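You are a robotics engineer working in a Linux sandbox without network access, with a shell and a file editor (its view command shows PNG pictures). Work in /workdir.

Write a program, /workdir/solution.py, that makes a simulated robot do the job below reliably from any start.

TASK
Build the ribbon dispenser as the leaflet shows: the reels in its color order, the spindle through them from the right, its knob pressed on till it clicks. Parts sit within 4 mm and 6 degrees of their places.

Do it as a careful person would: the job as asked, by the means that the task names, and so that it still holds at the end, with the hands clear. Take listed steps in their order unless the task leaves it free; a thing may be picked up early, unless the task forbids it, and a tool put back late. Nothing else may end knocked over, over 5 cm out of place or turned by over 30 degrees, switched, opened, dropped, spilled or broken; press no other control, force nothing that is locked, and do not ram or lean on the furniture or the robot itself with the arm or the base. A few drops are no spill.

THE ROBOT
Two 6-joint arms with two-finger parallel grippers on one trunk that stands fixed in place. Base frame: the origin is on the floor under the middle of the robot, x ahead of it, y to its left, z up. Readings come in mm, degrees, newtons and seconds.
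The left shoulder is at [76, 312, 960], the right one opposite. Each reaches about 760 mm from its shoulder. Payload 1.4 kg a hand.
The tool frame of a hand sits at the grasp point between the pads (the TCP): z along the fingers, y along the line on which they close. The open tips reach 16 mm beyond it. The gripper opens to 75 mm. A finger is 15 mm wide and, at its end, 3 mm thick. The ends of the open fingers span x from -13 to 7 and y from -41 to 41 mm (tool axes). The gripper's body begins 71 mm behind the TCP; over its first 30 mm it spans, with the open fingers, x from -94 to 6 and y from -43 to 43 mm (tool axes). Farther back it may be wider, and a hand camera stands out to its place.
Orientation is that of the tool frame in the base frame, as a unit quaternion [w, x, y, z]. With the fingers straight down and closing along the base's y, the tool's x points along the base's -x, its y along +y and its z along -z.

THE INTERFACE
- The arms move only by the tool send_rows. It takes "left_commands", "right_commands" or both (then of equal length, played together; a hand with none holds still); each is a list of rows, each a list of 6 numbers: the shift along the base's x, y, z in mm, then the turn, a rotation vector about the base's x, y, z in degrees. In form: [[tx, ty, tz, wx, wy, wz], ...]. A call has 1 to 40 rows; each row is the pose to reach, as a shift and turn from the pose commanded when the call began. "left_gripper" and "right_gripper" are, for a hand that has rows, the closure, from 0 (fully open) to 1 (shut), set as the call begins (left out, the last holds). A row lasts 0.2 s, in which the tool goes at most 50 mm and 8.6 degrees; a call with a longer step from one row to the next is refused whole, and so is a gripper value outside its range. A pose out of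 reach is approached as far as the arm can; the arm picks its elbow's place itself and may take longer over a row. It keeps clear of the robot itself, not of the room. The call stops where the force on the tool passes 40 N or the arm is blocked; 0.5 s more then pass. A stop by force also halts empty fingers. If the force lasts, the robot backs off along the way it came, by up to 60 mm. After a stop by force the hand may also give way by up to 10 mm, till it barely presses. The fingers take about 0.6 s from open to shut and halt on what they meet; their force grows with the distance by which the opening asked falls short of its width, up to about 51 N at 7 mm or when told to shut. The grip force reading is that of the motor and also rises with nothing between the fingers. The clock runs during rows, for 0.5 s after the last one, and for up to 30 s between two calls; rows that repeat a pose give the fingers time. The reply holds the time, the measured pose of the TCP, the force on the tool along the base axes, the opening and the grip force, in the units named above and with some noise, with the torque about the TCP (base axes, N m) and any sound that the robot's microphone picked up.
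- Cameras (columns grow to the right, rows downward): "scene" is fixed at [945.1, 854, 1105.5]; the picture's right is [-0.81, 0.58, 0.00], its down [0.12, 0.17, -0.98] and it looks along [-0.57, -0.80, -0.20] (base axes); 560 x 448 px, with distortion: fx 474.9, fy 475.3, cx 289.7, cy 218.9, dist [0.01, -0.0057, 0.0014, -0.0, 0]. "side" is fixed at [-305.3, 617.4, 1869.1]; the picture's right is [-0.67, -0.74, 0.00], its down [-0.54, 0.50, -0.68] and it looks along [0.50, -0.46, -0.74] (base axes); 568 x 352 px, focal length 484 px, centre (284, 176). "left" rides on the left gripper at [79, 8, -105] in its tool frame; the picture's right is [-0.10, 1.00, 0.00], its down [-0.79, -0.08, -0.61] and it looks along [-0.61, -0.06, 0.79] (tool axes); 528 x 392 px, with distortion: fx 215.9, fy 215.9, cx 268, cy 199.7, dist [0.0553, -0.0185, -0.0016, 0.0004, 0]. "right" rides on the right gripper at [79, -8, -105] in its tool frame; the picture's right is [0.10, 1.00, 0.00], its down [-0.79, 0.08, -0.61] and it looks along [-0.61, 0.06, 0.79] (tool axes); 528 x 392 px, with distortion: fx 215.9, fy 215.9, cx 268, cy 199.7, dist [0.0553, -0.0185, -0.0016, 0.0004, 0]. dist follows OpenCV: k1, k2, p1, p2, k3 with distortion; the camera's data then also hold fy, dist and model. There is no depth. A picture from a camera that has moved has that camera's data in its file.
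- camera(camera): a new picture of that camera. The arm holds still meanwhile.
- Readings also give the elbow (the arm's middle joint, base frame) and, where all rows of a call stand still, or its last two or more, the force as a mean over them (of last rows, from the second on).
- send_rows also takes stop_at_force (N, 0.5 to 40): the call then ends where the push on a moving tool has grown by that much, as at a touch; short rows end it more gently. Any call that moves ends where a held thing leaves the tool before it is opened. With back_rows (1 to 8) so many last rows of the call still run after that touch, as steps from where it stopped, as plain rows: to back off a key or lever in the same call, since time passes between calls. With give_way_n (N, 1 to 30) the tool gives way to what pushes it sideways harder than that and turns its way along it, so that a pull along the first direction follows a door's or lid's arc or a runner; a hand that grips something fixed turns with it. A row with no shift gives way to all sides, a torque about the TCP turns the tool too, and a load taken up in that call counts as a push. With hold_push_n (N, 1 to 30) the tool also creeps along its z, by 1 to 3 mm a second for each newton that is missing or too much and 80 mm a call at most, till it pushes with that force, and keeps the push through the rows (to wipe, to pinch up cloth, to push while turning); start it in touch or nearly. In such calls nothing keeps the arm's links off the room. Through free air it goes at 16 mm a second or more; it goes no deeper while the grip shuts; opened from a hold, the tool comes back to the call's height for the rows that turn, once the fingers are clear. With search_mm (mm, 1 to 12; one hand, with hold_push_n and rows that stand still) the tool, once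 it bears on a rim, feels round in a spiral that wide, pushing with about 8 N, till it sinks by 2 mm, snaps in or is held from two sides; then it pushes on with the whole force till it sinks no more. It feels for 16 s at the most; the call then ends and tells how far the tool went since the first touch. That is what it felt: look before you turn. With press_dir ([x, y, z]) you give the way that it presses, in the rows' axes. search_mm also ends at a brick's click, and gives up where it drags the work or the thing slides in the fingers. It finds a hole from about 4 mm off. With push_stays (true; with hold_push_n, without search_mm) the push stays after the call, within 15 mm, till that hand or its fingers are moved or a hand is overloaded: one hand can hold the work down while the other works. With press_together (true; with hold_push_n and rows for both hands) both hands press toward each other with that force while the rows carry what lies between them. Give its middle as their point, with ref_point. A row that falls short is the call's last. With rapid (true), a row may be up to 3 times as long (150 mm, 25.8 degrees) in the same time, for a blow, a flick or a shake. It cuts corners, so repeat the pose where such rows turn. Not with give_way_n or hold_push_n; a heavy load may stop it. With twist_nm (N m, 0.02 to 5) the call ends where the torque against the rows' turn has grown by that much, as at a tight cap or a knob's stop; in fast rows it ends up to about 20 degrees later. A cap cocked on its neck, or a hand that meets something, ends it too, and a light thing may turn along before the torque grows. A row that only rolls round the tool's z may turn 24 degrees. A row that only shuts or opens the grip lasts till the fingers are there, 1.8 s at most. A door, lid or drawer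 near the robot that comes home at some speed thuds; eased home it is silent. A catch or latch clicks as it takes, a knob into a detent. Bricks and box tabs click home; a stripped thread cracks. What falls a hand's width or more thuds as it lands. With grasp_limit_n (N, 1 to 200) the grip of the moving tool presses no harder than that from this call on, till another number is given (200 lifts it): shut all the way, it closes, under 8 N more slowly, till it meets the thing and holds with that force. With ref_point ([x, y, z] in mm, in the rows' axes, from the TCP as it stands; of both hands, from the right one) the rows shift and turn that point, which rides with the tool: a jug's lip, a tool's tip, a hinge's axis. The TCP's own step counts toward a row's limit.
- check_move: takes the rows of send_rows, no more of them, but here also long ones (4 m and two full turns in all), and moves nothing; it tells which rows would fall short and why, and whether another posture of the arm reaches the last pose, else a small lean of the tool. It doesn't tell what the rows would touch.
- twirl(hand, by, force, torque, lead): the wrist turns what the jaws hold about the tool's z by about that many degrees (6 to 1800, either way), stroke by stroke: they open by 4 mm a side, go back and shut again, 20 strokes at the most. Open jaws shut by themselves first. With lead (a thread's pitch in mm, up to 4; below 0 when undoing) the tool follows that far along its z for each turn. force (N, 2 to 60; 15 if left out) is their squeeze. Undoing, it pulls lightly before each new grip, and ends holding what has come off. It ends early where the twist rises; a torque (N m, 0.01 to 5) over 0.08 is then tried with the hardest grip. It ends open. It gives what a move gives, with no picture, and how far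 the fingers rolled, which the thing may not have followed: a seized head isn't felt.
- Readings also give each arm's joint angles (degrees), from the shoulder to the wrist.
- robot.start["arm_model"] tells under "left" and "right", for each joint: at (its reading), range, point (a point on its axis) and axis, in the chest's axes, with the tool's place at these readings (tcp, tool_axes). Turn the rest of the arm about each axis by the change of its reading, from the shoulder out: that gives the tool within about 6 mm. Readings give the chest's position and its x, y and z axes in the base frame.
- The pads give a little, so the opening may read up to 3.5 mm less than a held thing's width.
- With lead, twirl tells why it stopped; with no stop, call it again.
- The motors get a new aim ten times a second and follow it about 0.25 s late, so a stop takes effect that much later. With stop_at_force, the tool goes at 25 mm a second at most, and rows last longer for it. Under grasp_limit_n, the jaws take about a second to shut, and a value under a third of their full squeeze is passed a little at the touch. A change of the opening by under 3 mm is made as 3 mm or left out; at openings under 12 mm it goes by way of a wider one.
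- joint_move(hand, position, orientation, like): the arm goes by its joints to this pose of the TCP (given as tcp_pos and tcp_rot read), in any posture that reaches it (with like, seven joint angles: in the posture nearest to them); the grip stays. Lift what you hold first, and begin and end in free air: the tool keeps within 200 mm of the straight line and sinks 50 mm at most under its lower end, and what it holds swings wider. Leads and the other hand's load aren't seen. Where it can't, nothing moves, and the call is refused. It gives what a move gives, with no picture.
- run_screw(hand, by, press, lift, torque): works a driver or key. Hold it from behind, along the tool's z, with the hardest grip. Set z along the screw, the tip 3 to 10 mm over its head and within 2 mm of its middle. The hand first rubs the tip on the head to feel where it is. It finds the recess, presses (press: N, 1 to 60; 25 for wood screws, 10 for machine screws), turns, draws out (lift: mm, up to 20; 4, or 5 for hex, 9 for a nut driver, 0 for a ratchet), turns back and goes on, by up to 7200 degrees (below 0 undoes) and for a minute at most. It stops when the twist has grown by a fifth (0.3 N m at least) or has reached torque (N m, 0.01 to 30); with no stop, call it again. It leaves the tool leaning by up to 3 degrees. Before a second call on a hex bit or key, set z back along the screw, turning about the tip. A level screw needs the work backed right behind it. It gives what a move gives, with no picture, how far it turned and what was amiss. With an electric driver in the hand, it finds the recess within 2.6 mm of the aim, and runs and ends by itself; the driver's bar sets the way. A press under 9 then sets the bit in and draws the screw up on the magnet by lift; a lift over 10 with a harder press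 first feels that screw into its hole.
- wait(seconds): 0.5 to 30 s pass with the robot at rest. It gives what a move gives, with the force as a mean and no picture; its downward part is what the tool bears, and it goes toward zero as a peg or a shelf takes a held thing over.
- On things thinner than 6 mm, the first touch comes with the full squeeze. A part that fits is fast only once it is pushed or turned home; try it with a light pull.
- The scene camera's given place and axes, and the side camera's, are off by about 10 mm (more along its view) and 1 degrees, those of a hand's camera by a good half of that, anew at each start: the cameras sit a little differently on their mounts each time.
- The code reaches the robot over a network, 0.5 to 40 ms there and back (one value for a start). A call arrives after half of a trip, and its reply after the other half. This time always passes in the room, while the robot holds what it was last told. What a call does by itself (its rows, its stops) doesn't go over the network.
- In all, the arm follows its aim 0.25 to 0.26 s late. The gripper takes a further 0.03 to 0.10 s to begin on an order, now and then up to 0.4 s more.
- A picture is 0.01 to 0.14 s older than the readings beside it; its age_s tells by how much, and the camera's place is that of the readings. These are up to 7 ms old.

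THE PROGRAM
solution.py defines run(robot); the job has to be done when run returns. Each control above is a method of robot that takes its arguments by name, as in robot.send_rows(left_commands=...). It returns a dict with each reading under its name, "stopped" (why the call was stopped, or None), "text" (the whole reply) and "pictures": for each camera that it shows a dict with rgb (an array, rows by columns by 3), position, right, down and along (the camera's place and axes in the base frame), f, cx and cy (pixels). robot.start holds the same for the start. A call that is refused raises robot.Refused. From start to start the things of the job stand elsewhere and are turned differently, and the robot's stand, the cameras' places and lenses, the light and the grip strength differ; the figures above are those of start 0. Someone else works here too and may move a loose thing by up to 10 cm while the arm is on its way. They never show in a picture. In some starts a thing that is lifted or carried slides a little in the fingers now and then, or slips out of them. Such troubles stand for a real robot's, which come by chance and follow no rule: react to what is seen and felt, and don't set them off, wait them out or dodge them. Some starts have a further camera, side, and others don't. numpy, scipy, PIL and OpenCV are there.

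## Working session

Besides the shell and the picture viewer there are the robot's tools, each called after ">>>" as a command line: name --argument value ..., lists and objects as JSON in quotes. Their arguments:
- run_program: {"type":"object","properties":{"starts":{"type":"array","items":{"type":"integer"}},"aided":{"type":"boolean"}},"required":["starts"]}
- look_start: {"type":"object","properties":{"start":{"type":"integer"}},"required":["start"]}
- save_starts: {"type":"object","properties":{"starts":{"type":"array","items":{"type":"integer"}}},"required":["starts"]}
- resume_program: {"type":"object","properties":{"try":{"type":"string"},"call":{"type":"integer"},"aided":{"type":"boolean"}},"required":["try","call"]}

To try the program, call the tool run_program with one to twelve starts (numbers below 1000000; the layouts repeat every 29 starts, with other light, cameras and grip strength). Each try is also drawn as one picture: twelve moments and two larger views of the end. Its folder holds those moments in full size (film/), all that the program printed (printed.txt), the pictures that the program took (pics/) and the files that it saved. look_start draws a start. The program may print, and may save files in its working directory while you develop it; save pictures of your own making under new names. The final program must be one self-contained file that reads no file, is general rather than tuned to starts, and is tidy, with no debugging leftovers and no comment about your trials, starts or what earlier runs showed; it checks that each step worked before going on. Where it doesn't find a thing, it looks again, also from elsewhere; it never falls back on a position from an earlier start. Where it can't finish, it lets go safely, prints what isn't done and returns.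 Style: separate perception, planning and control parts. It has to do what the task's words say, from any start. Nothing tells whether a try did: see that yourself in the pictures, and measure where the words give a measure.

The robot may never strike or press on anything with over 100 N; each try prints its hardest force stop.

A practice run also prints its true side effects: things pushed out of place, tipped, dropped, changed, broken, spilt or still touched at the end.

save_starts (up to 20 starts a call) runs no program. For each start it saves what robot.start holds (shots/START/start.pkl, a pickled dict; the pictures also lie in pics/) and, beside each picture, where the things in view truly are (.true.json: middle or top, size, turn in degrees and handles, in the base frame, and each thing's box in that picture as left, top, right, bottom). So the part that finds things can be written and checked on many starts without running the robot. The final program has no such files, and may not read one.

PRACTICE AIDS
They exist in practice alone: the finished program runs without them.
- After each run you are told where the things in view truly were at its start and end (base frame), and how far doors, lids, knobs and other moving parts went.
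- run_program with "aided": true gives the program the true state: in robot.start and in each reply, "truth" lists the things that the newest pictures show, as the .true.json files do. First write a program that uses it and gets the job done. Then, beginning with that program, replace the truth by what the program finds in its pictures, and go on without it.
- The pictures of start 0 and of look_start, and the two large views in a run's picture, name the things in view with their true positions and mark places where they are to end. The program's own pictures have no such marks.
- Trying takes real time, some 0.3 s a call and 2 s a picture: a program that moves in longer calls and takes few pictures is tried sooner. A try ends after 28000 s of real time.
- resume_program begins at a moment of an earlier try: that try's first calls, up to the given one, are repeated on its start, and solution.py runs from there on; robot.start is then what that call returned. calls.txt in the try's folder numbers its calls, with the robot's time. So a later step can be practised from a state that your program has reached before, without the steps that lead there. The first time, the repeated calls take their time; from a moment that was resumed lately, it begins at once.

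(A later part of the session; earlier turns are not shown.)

```bash
cd /workdir; cat > dev/tab2.py <<'E'
import json,glob,sys
import numpy as np
for s in range(29):
    T={}
    fs=glob.glob(f'shots/{s}/pics/*.true.json')
    for f in fs:
        for t in json.load(open(f))['things']:
            T[(t['name'],tuple(t['centre']))]=t
    L=list(T.values())
    b=[t for t in L if t['name']=='dispenser base'][0]
    c=np.array(b['centre'])
    def rel(t): return tuple(int(x) for x in (np.array(t['centre'])-c)[:2])
    out=f"{s:2d} base {b['centre'][:2]} {b['yaw']} z{b['foot_top_z'][0]} |"
    for n in ['end post','ribbon reel','spindle knob','reel spindle']:
        out+=' '+n[:4]+' '+' '.join(str(rel(t)).replace(' ','') for t in sorted([t for t in L if t['name']==n],key=lambda t:t['centre'][1]))
    r=[t for t in L if t['name']=='top rail']
    if r:
        r=r[0]; out+=f" | rail {rel(r)} z{r['centre'][2]} yaw{r['yaw']} tilt{r['tilt']} {r['foot_top_z']}"
    print(out, set(t['name'] for t in L)-{'dispenser base','end post','ribbon reel','spindle knob','reel spindle','top rail','ribbon dispenser board'} or '', set((t['name'],t['tilt']) for t in L if t['name'] not in('top rail','reel spindle') and t['tilt']) or '')
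E
python3 dev/tab2.py
python3 -c "
from PIL import Image
import os
W=Image.new('RGB',(568*3,352*5))
for i in range(15):
    p=f'shots/{i}/pics/000_side.png'
    if os.path.exists(p): W.paste(Image.open(p),((i%3)*568,(i//3)*352))
W.save('view/a.png')
W=Image.new('RGB',(568*3,352*5))
for i in range(14):
    p=f'shots/{i+15}/pics/000_side.png'
    if os.path.exists(p): W.paste(Image.open(p),((i%3)*568,(i//3)*352))
W.save('view/b.png')
"
```

```text
 0 base [555.0, -37.0] -91.0 z749.0 | end  (52,200) (52,280) ribb (-58,-340) (-17,-216) (-162,201) (-36,232) (-121,341) spin (-195,-203) reel (-146,-4) | rail (125, -339) z753.0 yaw81.0 tilt14 [740.0, 766.0]  
 1 base [498.0, 58.0] -90.0 z749.0 | end  (49,200) (48,280) ribb (-101,-291) (-73,-202) (-131,199) (-47,250) (-110,383) spin (-143,-224) reel (-146,-6) | rail (115, -309) z757.0 yaw-169.0 tilt6 [740.0, 773.0]  
 2 base [555.0, 10.0] -90.0 z749.0 | end  (50,200) (50,280) ribb (-37,-278) (-56,-174) (-87,170) (-45,250) (-130,300) spin (-126,-210) reel (-146,-5) | rail (157, -320) z753.0 yaw-15.0 tilt4 [740.0, 765.0]  
 3 base [450.0, 60.0] -89.0 z749.0 | end  (48,201) (48,281) ribb (-55,-400) (-69,-206) (-102,158) (-47,250) (-132,313) spin (-182,-293) reel (-145,-7) | rail (63, -331) z763.0 yaw86.0 tilt0 [757.0, 769.0]  
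 4 base [455.0, -40.0] -90.0 z749.0 | end  (50,200) (50,280) ribb (-32,-350) (-6,-170) (-130,200) (-34,229) (-101,370) spin (-121,-243) reel (-146,-5) | rail (94, -310) z761.0 yaw70.0 tilt4 [749.0, 774.0]  
 5 base [455.0, 10.0] -90.0 z749.0 | end  (50,200) (50,280) ribb (-57,-388) (-52,-197) (-156,215) (-45,250) (-114,378) spin (-177,-233) reel (-146,-5) | rail (131, -320) z758.0 yaw-172.0 tilt14 [740.0, 775.0]  
 6 base [501.0, -133.0] -90.0 z749.0 | end  (50,200) (50,280) ribb (3,-378) (28,-184) (-134,164) (-45,250) (-89,338) spin (-125,-273) reel (-146,-5) | rail (138, -345) z752.0 yaw105.0 tilt9 [740.0, 764.0]  
 7 base [509.0, -48.0] -91.0 z749.0 | end  (52,200) (53,280) ribb (-14,-390) (-43,-219) (-178,175) (-43,217) (-99,293) spin (-134,-329) reel (-146,-4) | rail (111, -277) z755.0 yaw8.0 tilt0 [749.0, 761.0]  
 8 base [610.0, -91.0] -90.0 z749.0 | end  (49,201) (48,281) ribb (-110,-388) (-75,-199) (-171,202) (-47,250) (-135,347) spin (-155,-252) reel (-145,-6) | rail (113, -151) z755.0 yaw-83.0 tilt0 [749.0, 761.0]  
 9 base [555.0, -140.0] -90.0 z749.0 | end  (50,200) (50,280) ribb (8,-322) (-9,-195) (-177,185) (-45,250) (-83,369) spin (-149,-285) reel (-146,-5) | rail (136, -342) z753.0 yaw-107.0 tilt9 [740.0, 765.0]  
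10 base [498.0, -133.0] -90.0 z749.0 | end  (50,200) (50,280) ribb (-25,-304) (-10,-185) (-155,233) (-45,250) (-72,399) spin (-108,-207) reel (-146,-5) | rail (119, -316) z756.0 yaw133.0 tilt6 [740.0, 772.0]  
11 base [448.0, -42.0] -89.0 z749.0 | end  (48,200) (47,280) ribb (-111,-336) (-63,-225) (-161,194) (-48,249) (-116,334) spin (-148,-224) reel (-146,-7) | rail (99, -311) z755.0 yaw2.0 tilt0 [749.0, 761.0]  
12 base [505.0, -90.0] -90.0 z749.0 | end  (50,200) (50,280) ribb (-48,-281) (25,-187) (-181,163) (-45,250) (-130,360) spin (-148,-215) reel (-146,-5) | rail (134, -279) z756.0 yaw-17.0 tilt8 [740.0, 772.0]  
13 base [605.0, -40.0] -90.0 z749.0 | end  (50,200) (50,280) ribb (-82,-360) (-40,-220) (-130,200) (-27,236) (-104,391) spin (-109,-236) reel (-146,-6) | rail (35, -262) z760.0 yaw82.0 tilt21 [749.0, 771.0]  
14 base [553.0, 22.0] -89.0 z749.0 | end  (48,200) (47,280) ribb (-16,-327) (-58,-243) (-132,199) (-29,254) (-84,345) spin (-194,-277) reel (-146,-7) | rail (134, -332) z758.0 yaw-153.0 tilt18 [740.0, 776.0]  
15 base [505.0, -40.0] -90.0 z749.0 | end  (50,200) (50,280) ribb (-110,-390) (-62,-210) (-176,205) (-45,250) (-130,300) spin (-211,-270) reel (-146,-5) | rail (76, -320) z762.0 yaw-54.0 tilt4 [749.0, 775.0]  {('spindle knob', 29)}
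16 base [455.0, 10.0] -90.0 z749.0 | end  (50,200) (50,280) ribb (27,-381) (-20,-212) (-85,160) (-52,269) (-114,346) spin (-97,-252) reel (-146,-5) | rail (108, -169) z755.0 yaw96.0 tilt0 [749.0, 761.0]  
17 base [555.0, -90.0] -90.0 z749.0 | end  (50,200) (50,280) ribb (-10,-332) (-15,-174) (-176,197) (-45,250) (-111,345) spin (-129,-216) reel (-146,-5) | rail (82, -328) z763.0 yaw-80.0 tilt0 [757.0, 769.0]  
18 base [555.0, -90.0] -90.0 z749.0 | end  (50,200) (50,280) ribb (-100,-382) (-77,-187) (-188,235) (-47,266) (-100,396) spin (-196,-212) reel (-146,-5) | rail (118, -263) z755.0 yaw89.0 tilt0 [749.0, 761.0]  
19 base [555.0, -40.0] -90.0 z749.0 | end  (50,200) (50,280) ribb (-28,-331) (-36,-230) (-81,161) (-45,250) (-136,354) spin (-180,-249) reel (-146,-6) | rail (163, -256) z756.0 yaw172.0 tilt6 [740.0, 772.0]  
20 base [555.0, 10.0] -90.0 z749.0 | end  (50,200) (50,280) ribb (-70,-375) (-40,-220) (-98,151) (-51,270) (-133,336) spin (-113,-234) reel (-146,-6) | rail (80, -237) z763.0 yaw66.0 tilt0 [757.0, 769.0]  
21 base [455.0, -40.0] -90.0 z749.0 | end  (50,200) (50,280) ribb (-82,-382) (-83,-202) (-118,154) (-33,260) (-130,300) spin (-187,-314) reel (-146,-6) | rail (153, -323) z752.0 yaw61.0 tilt5 [740.0, 764.0]  
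22 base [505.0, -90.0] -90.0 z749.0 | end  (50,200) (50,280) ribb (-50,-384) (-40,-220) (-182,164) (-24,270) (-85,353) spin (-132,-275) reel (-146,-5) | rail (55, -341) z763.0 yaw-101.0 tilt0 [757.0, 769.0]  
23 base [455.0, -40.0] -90.0 z749.0 | end  (50,200) (50,280) ribb (-53,-339) (-76,-197) (-99,156) (-45,250) (-139,363) spin (-222,-210) reel (-146,-6) | rail (127, -323) z754.0 yaw-41.0 tilt6 [740.0, 769.0]  {('spindle knob', 90)}
24 base [605.0, -140.0] -90.0 z749.0 | end  (50,200) (50,280) ribb (-72,-372) (-73,-171) (-179,201) (-45,250) (-131,365) spin (-168,-264) reel (-146,-5) | rail (148, -343) z757.0 yaw-12.0 tilt6 [740.0, 774.0]  
25 base [557.0, -89.0] -91.0 z749.0 | end  (52,199) (53,279) ribb (-23,-391) (-7,-212) (-128,201) (-17,234) (-49,337) spin (-195,-290) reel (-146,-4) | rail (105, -314) z755.0 yaw173.0 tilt0 [749.0, 761.0]  
26 base [555.0, 10.0] -90.0 z749.0 | end  (50,200) (50,280) ribb (-4,-313) (-6,-182) (-188,212) (-45,250) (-136,321) spin (-140,-240) reel (-146,-6) | rail (97, -268) z762.0 yaw98.0 tilt16 [748.0, 776.0]  
27 base [500.0, -22.0] -91.0 z749.0 | end  (52,199) (53,279) ribb (-31,-380) (-71,-196) (-96,151) (-42,251) (-130,332) spin (-149,-274) reel (-146,-4) | rail (143, -336) z753.0 yaw-153.0 tilt4 [740.0, 766.0]  
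28 base [550.0, -42.0] -90.0 z749.0 | end  (52,199) (53,279) ribb (-125,-311) (-42,-220) (-159,150) (-32,263) (-89,343) spin (-190,-277) reel (-145,-5) | rail (99, -325) z760.0 yaw14.0 tilt15 [744.0, 776.0]  
```

View /workdir/view/a.png

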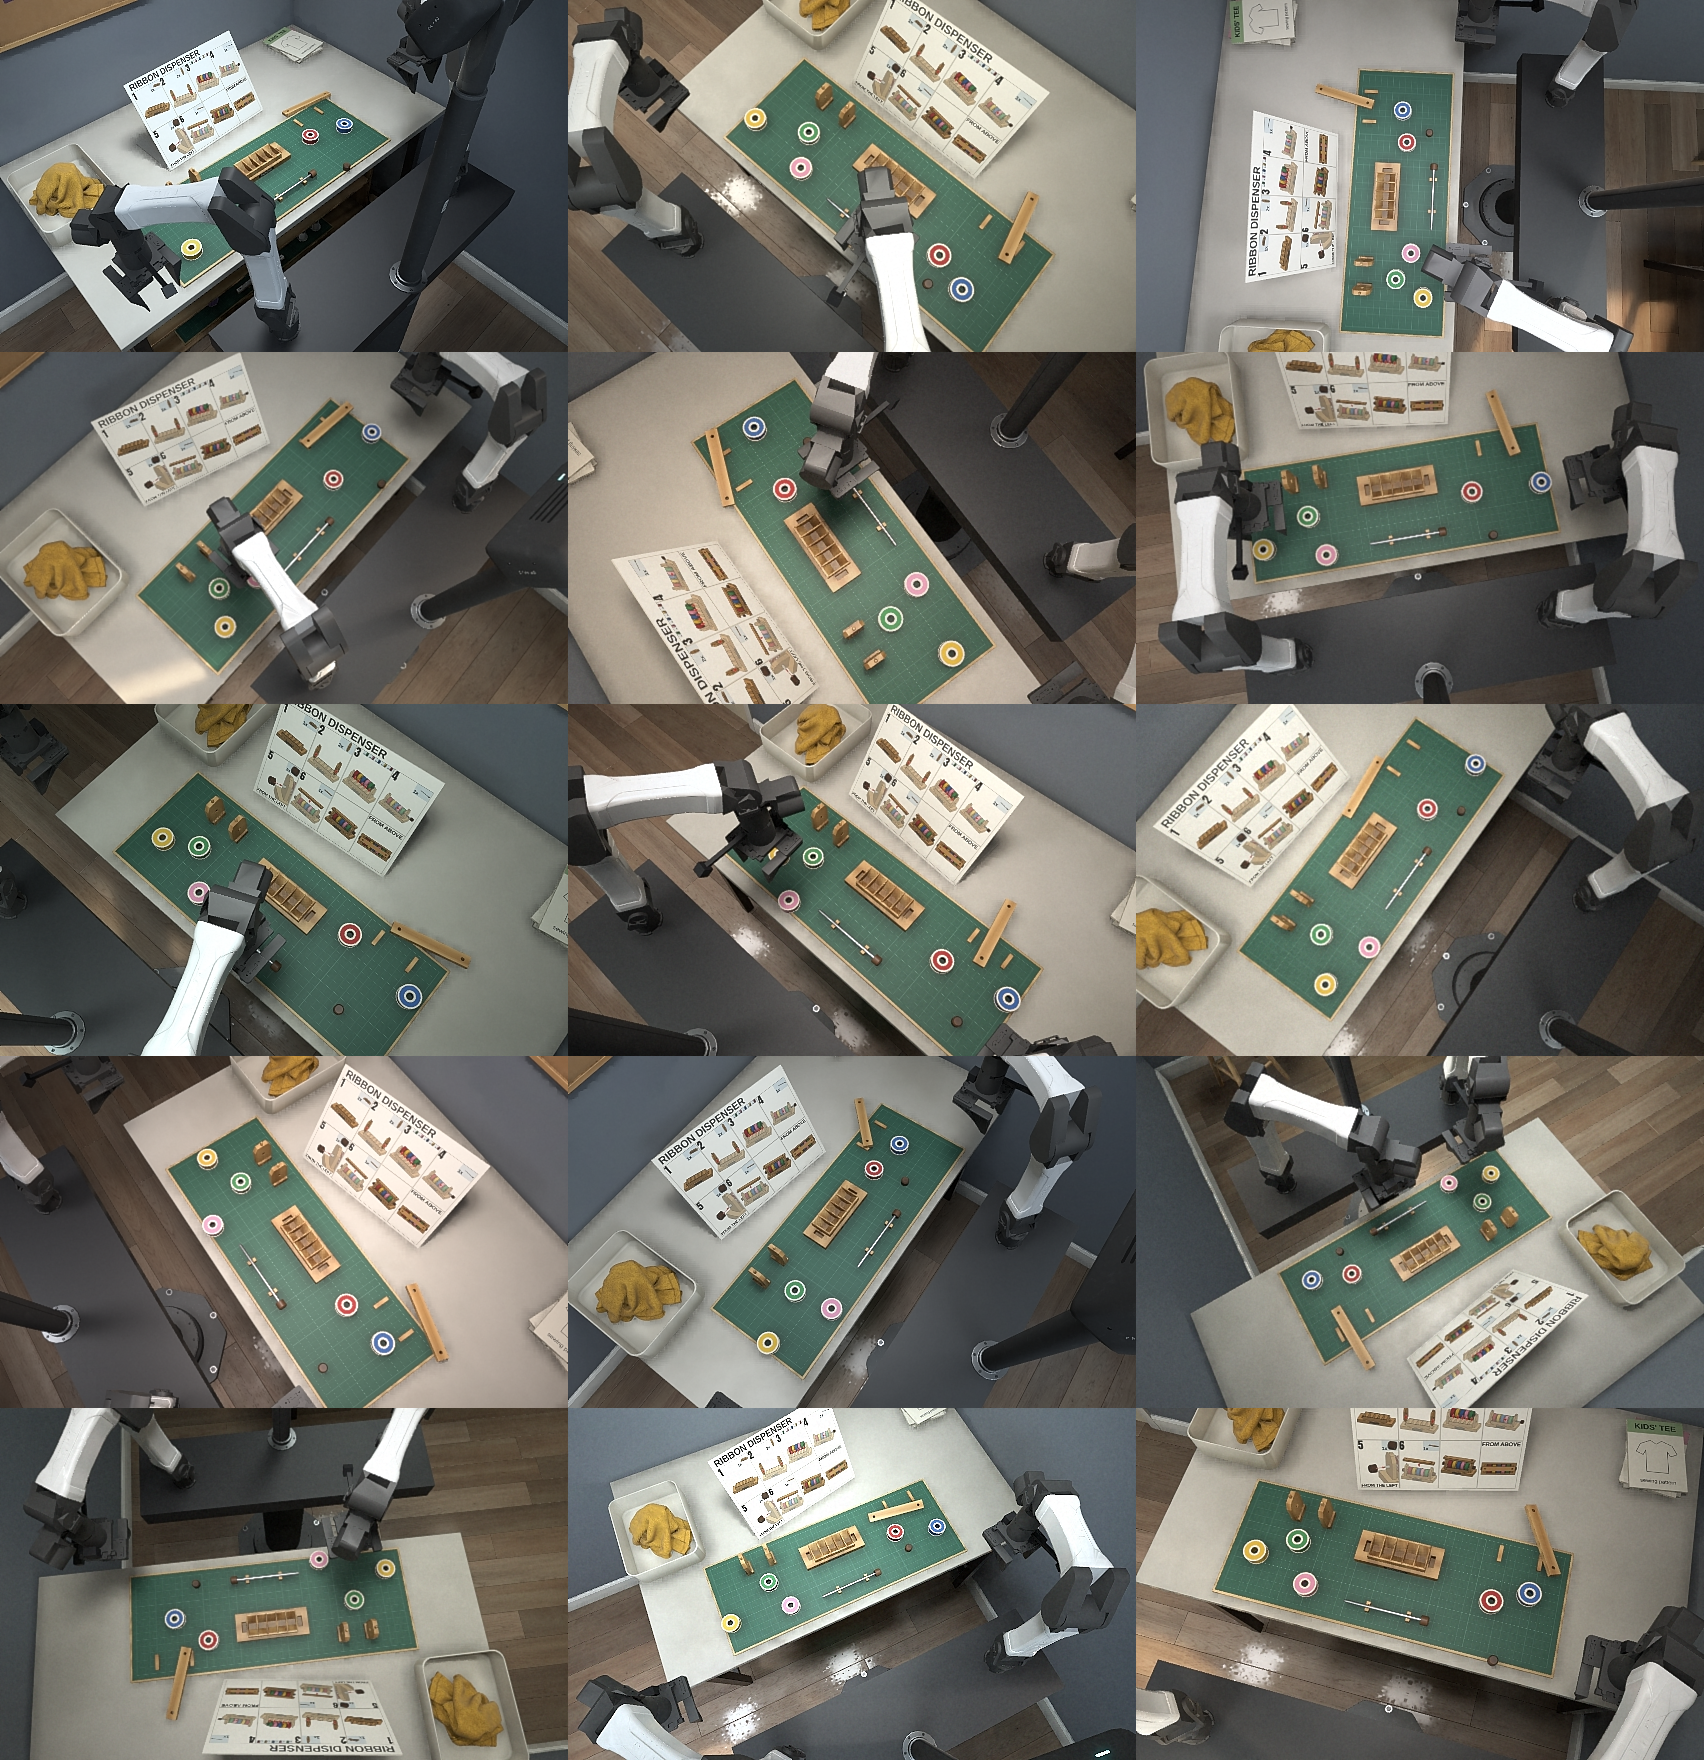

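```bash
cd /workdir; cat > dev/leaf.py <<'E'
import json,pickle,glob,numpy as np,cv2
from PIL import Image
def proj(p,X):
    d=X-p['position']; x=d@p['right']; y=d@p['down']; z=d@p['along']
    x=x/z;y=y/z
    if 'dist' in p:
        k1,k2,p1,p2,k3=p['dist']; r=x*x+y*y; s=1+k1*r+k2*r*r+k3*r**3
        x,y=x*s+2*p1*x*y+p2*(r+2*x*x), y*s+p1*(r+2*y*y)+2*p2*x*y
    return np.stack([p['f']*x+p['cx'],p.get('fy',p['f'])*y+p['cy']],-1)
tiles=[]
for s in range(29):
    d=pickle.load(open(f'shots/{s}/start.pkl','rb'))
    b=[t for f in glob.glob(f'shots/{s}/pics/*.true.json') for t in json.load(open(f))['things'] if t['name']=='dispenser base'][0]
    c=np.array(b['centre'])
    p=d['pictures']['side']
    v,u=np.mgrid[0:300,0:400]
    a=np.radians(50)
    X=np.stack([c[0]+175+(300-v)*np.cos(a)*1.1,c[1]+(200-u)*1.1,745+(300-v)*np.sin(a)*1.1],-1)
    m=proj(p,X).astype(np.float32)
    t=cv2.remap(p['rgb'],m[...,0],m[...,1],cv2.INTER_CUBIC)
    cv2.putText(t,str(s),(5,20),0,0.7,(255,0,0),2)
    tiles.append(t)
tiles.append(tiles[0]*0)
Image.fromarray(np.vstack([np.hstack(tiles[i*5:i*5+5]) for i in range(6)])).save('view/a.png')
E
python3 dev/leaf.py
```

```text
(no output)
```

View /workdir/view/a.png

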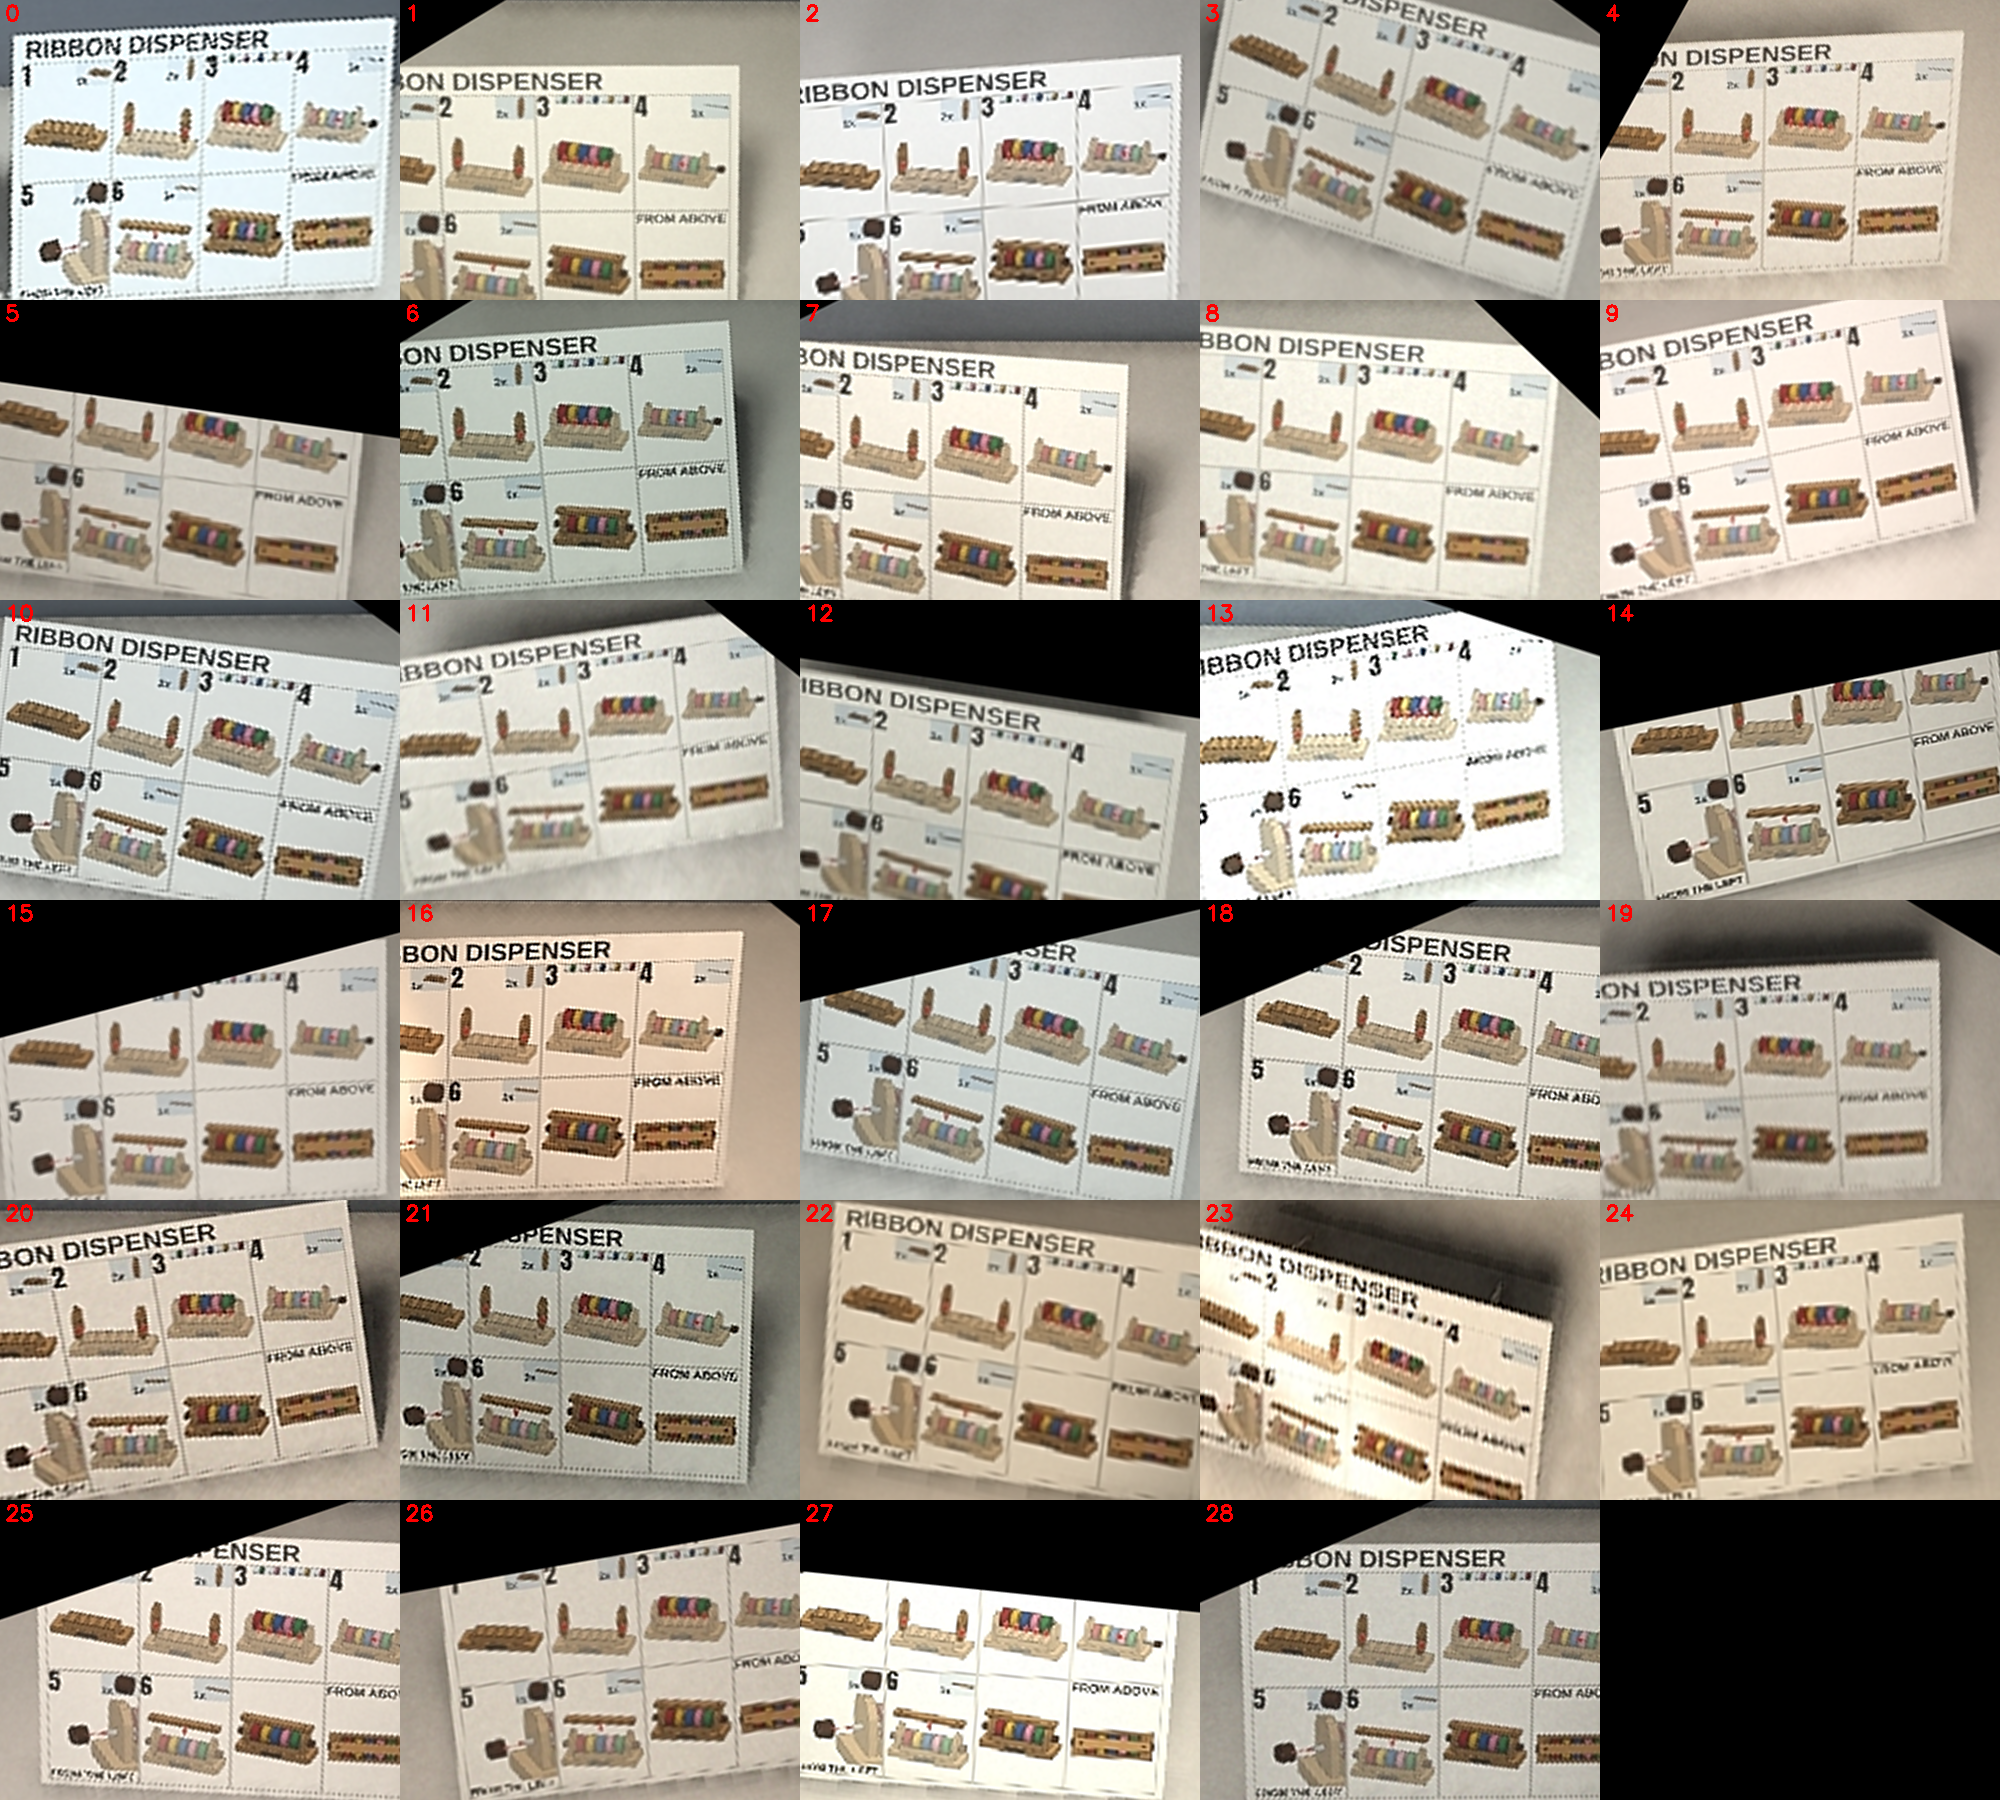

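```bash
cd /workdir; cat > dev/k0.py <<'E'
import pickle,numpy as np
from scipy.spatial.transform import Rotation as Ro
np.set_printoptions(precision=3,suppress=True,linewidth=160)
def fk(m,q):
    R=np.eye(3);t=np.zeros(3);P=[];A=[]
    for i in range(7):
        a=np.array(m['axis'][i]);p=np.array(m['point'][i])
        P.append(R@p+t);A.append(R@a)
        if np.linalg.norm(a)<.5: continue
        Q=Ro.from_rotvec(a/np.linalg.norm(a)*np.radians(q[i]-m['at'][i])).as_matrix()
        t=t+R@(p-Q@p);R=R@Q
    return R@np.array(m['tcp'])+t,R@np.array(m['tool_axes']).T,np.array(P),np.array(A)
for s in (0,1,7):
  d=pickle.load(open(f'shots/{s}/start.pkl','rb'))
  for h in('left','right'):
    m=d['arm_model'][h]
    p,R,P,A=fk(m,[0,0,0,90,90,90,0])
    print(s,h,p,R.ravel());print(np.hstack([P,A]))
for s in range(29):
  d=pickle.load(open(f'shots/{s}/start.pkl','rb'))
  print(s,d['left_tcp_pos'],d['right_tcp_pos'],d['chest position'],d['pictures']['scene']['position'],d['pictures']['left']['rgb'].shape,d['pictures']['left']['f'],d['pictures']['right']['f'],d['pictures']['scene']['rgb'].shape,d['pictures']['scene']['f'],d['pictures']['left'].get('model'),d['pictures']['scene'].get('model'))
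E
python3 dev/k0.py
python3 -c "
from PIL import Image
W=Image.new('RGB',(560*3,448*3))
for i,s in enumerate([1,2,3,5,8,13,15,23,24]):
    W.paste(Image.open(f'shots/{s}/pics/000_scene.png'),((i%3)*560,(i//3)*448))
W.save('view/a.png')"
```

```text
0 left [280.979 299.908  83.713] [-1. -0. -0. -0.  1. -0.  0. -0. -1.]
[[ 60.    300.    -40.9     0.      0.     -1.   ]
 [ 79.962 299.949   0.     -0.      1.      0.   ]
 [ 79.962 299.949   0.      0.      0.      0.   ]
 [ 80.021 299.926 264.006  -0.      1.     -0.   ]
 [325.054 299.966 323.981  -0.      1.     -0.   ]
 [364.499 300.064 249.962   1.      0.     -0.   ]
 [325.05  299.984 214.641   0.      0.      1.   ]]
0 right [ 280.941 -300.003   83.668] [-1. -0.  0. -0.  1.  0. -0.  0. -1.]
[[  60.    -300.     -40.9      0.       0.       1.   ]
 [  80.    -299.979   -0.      -0.       1.       0.   ]
 [  80.    -299.979   -0.       0.       0.       0.   ]
 [  80.019 -299.948  263.97    -0.       1.      -0.   ]
 [ 325.025 -299.946  323.992   -0.       1.      -0.   ]
 [ 364.487 -300.027  249.973   -1.      -0.      -0.   ]
 [ 325.009 -299.916  214.689    0.       0.      -1.   ]]
1 left [280.959 299.972  83.671] [-1.  0.  0.  0.  1.  0. -0. -0. -1.]
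[[ 60.    300.    -40.9     0.      0.     -1.   ]
 [ 80.001 299.948   0.      0.      1.      0.   ]
 [ 80.001 299.948   0.      0.      0.      0.   ]
 [ 80.012 299.947 263.95    0.      1.     -0.   ]
 [324.972 299.984 324.005   0.      1.     -0.   ]
 [364.464 299.948 249.983   1.     -0.     -0.   ]
 [324.98  299.989 214.704  -0.     -0.      1.   ]]
1 right [ 280.979 -299.967   83.7  ] [-1. -0. -0.  0.  1. -0.  0. -0. -1.]
[[  60.    -300.     -40.9      0.       0.       1.   ]
 [  80.047 -299.955    0.      -0.       1.       0.   ]
 [  80.047 -299.955    0.       0.       0.       0.   ]
 [  80.045 -299.935  263.967   -0.       1.      -0.   ]
 [ 325.019 -299.961  323.991   -0.       1.       0.   ]
 [ 364.459 -299.979  249.991   -1.      -0.       0.   ]
 [ 325.005 -300.037  214.673   -0.      -0.      -1.   ]]
7 left [281.069 300.031  83.743] [-1. -0.  0. -0.  1.  0. -0.  0. -1.]
[[ 60.    300.    -40.9     0.      0.     -1.   ]
 [ 79.994 299.987  -0.     -0.      1.      0.   ]
 [ 79.994 299.987  -0.      0.      0.      0.   ]
 [ 80.012 299.963 263.958  -0.      1.      0.   ]
 [325.017 300.041 323.952  -0.      1.      0.   ]
 [364.483 300.018 249.949   1.      0.     -0.   ]
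 [324.982 299.96  214.647  -0.     -0.      1.   ]]
7 right [ 280.984 -300.009   83.649] [-1.  0.  0.  0.  1. -0.  0. -0. -1.]
[[  60.    -300.     -40.9      0.       0.       1.   ]
 [  80.056 -299.979    0.       0.       1.       0.   ]
 [  80.056 -299.979    0.       0.       0.       0.   ]
 [  79.983 -299.981  264.029    0.       1.       0.   ]
 [ 325.04  -299.997  323.933    0.       1.       0.   ]
 [ 364.522 -300.     250.003   -1.       0.       0.   ]
 [ 324.983 -300.033  214.705    0.      -0.      -1.   ]]
0 [242.5, 478.8, 974.4] [277.8, -442.4, 1023.9] [0.0, 0.0, 959.9] [ 945.1  854.  1105.5] (392, 528, 3) 215.9 215.9 (448, 560, 3) 474.9 radial radial
1 [203.0, 520.2, 974.2] [272.5, -14.7, 978.7] [0.1, 0.1, 960.0] [-157.1 1694.1 1325. ] (392, 528, 3) 215.9 215.9 (448, 560, 3) 607.2 radial radial
2 [283.2, 177.8, 1012.3] [285.7, -424.6, 975.6] [-0.0, 0.0, 960.0] [ 259.2  810.5 1199.1] (392, 528, 3) 215.9 215.9 (448, 560, 3) 547.6 radial radial
3 [320.6, 231.1, 977.2] [299.1, -393.9, 976.2] [-0.1, 0.1, 959.9] [ 467.   846.4 1201.4] (392, 528, 3) 215.9 215.9 (448, 560, 3) 469.3 radial radial
4 [244.2, 485.0, 1007.8] [317.0, -111.3, 977.8] [0.0, 0.0, 959.9] [ -50.1  875.5 1191.5] (392, 528, 3) 215.9 215.9 (448, 560, 3) 607.2 radial radial
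5 [341.8, 305.0, 978.1] [291.5, -407.8, 974.2] [0.0, 0.1, 960.2] [ -84.5 1143.1 1312. ] (392, 528, 3) 215.9 215.9 (448, 560, 3) 607.2 radial radial
6 [283.5, 428.4, 975.6] [275.2, -188.5, 1020.9] [0.1, -0.0, 959.9] [ 796.2  856.2 1144. ] (392, 528, 3) 215.9 215.9 (448, 560, 3) 562.4 radial radial
7 [297.4, 154.3, 977.2] [262.9, -460.2, 975.0] [0.1, 0.0, 960.0] [ 188.9  743.4 1064.9] (392, 528, 3) 215.9 215.9 (448, 560, 3) 518.4 radial radial
8 [264.7, 455.3, 975.0] [258.3, -468.1, 974.6] [0.0, 0.0, 959.9] [ 945.5  753.6 1297.3] (392, 528, 3) 215.9 215.9 (448, 560, 3) 461.9 radial radial
9 [278.8, 431.8, 974.1] [239.4, -488.3, 973.9] [0.1, -0.0, 960.0] [ 636.8  851.8 1353.8] (392, 528, 3) 215.9 215.9 (448, 560, 3) 607.2 radial radial
10 [274.5, 440.9, 1004.4] [247.8, -477.4, 1017.9] [-0.1, 0.1, 960.0] [ 581.2  940.  1161.8] (392, 528, 3) 215.9 215.9 (448, 560, 3) 607.2 radial radial
11 [289.3, 167.4, 1005.2] [260.1, -74.7, 978.4] [0.1, 0.0, 959.9] [-158.1  630.4 1264.5] (392, 528, 3) 215.9 215.9 (448, 560, 3) 591.2 radial radial
12 [311.2, 114.0, 978.6] [259.8, -466.9, 973.9] [0.1, 0.0, 960.0] [ 221.  1139.2 1286.6] (392, 528, 3) 215.9 215.9 (448, 560, 3) 607.2 radial radial
13 [248.0, 478.8, 974.6] [270.9, -444.3, 973.5] [-0.1, -0.0, 960.0] [ 752.4  876.9 1330.6] (392, 528, 3) 215.9 215.9 (448, 560, 3) 607.2 radial radial
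14 [223.1, 493.4, 1020.4] [292.2, -419.2, 1003.0] [0.0, -0.1, 960.1] [ 694.7  931.9 1214.7] (392, 528, 3) 215.9 215.9 (448, 560, 3) 482.5 radial radial
15 [250.8, 477.4, 974.1] [269.7, -450.0, 975.1] [-0.1, 0.0, 960.2] [ 582.4 1243.1 1408.8] (392, 528, 3) 215.9 215.9 (448, 560, 3) 607.2 radial radial
16 [226.0, 497.8, 974.8] [286.1, -418.8, 974.1] [0.0, -0.1, 960.1] [ 626.2  861.9 1279.4] (392, 528, 3) 215.9 215.9 (448, 560, 3) 607.2 radial radial
17 [266.2, 456.8, 974.6] [259.6, -465.7, 974.6] [-0.0, 0.1, 960.0] [ 206.9 1270.7 1163.7] (392, 528, 3) 215.9 215.9 (448, 560, 3) 607.2 radial radial
18 [262.7, 460.8, 1017.5] [267.5, -462.3, 974.6] [-0.3, 0.1, 960.0] [-526.3 -756.2 1459. ] (392, 528, 3) 215.9 215.9 (448, 560, 3) 607.2 radial radial
19 [285.5, 175.8, 1015.4] [318.6, -93.5, 978.4] [-0.1, 0.0, 960.0] [ 249.3  832.6 1106.1] (392, 528, 3) 215.9 215.9 (448, 560, 3) 582.3 radial radial
20 [314.5, 243.2, 977.2] [282.5, -424.8, 1002.3] [-0.1, 0.0, 960.1] [ 128.4  771.  1107.3] (392, 528, 3) 215.9 215.9 (448, 560, 3) 571.5 radial radial
21 [295.1, 164.3, 1004.5] [266.4, -451.7, 974.6] [-0.0, 0.0, 960.0] [ 255.1  830.7 1188.9] (392, 528, 3) 215.9 215.9 (448, 560, 3) 575.6 radial radial
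22 [271.5, 452.1, 975.0] [305.0, -131.0, 978.7] [-0.0, -0.0, 960.1] [  87.1 1650.3 1223.1] (392, 528, 3) 215.9 215.9 (448, 560, 3) 607.2 radial radial
23 [300.5, 142.6, 978.1] [311.7, -118.5, 978.2] [-0.1, 0.2, 959.9] [ 303.2  909.  1089.4] (392, 528, 3) 215.9 215.9 (448, 560, 3) 607.2 radial radial
24 [276.7, 435.9, 976.2] [242.6, -486.0, 1020.5] [0.1, -0.1, 959.9] [ 599.4  924.2 1222.3] (392, 528, 3) 215.9 215.9 (448, 560, 3) 607.2 radial radial
25 [269.0, 453.1, 975.6] [256.2, -469.7, 1021.8] [-0.1, 0.1, 960.0] [ 377.1 1250.7 1229.1] (392, 528, 3) 215.9 215.9 (448, 560, 3) 607.2 radial radial
26 [231.8, 497.4, 1011.4] [286.7, -425.2, 973.4] [0.2, 0.1, 960.0] [  40.4  884.6 1109.3] (392, 528, 3) 215.9 215.9 (448, 560, 3) 607.2 radial radial
27 [248.5, 479.7, 1005.2] [273.9, -442.3, 973.2] [-0.1, -0.0, 959.8] [ 478.9  955.9 1280.4] (392, 528, 3) 215.9 215.9 (448, 560, 3) 607.2 radial radial
28 [253.3, 471.3, 976.0] [309.2, -121.6, 978.5] [0.1, -0.1, 959.9] [ 608.   996.2 1148.6] (392, 528, 3) 215.9 215.9 (448, 560, 3) 607.2 radial radial
```

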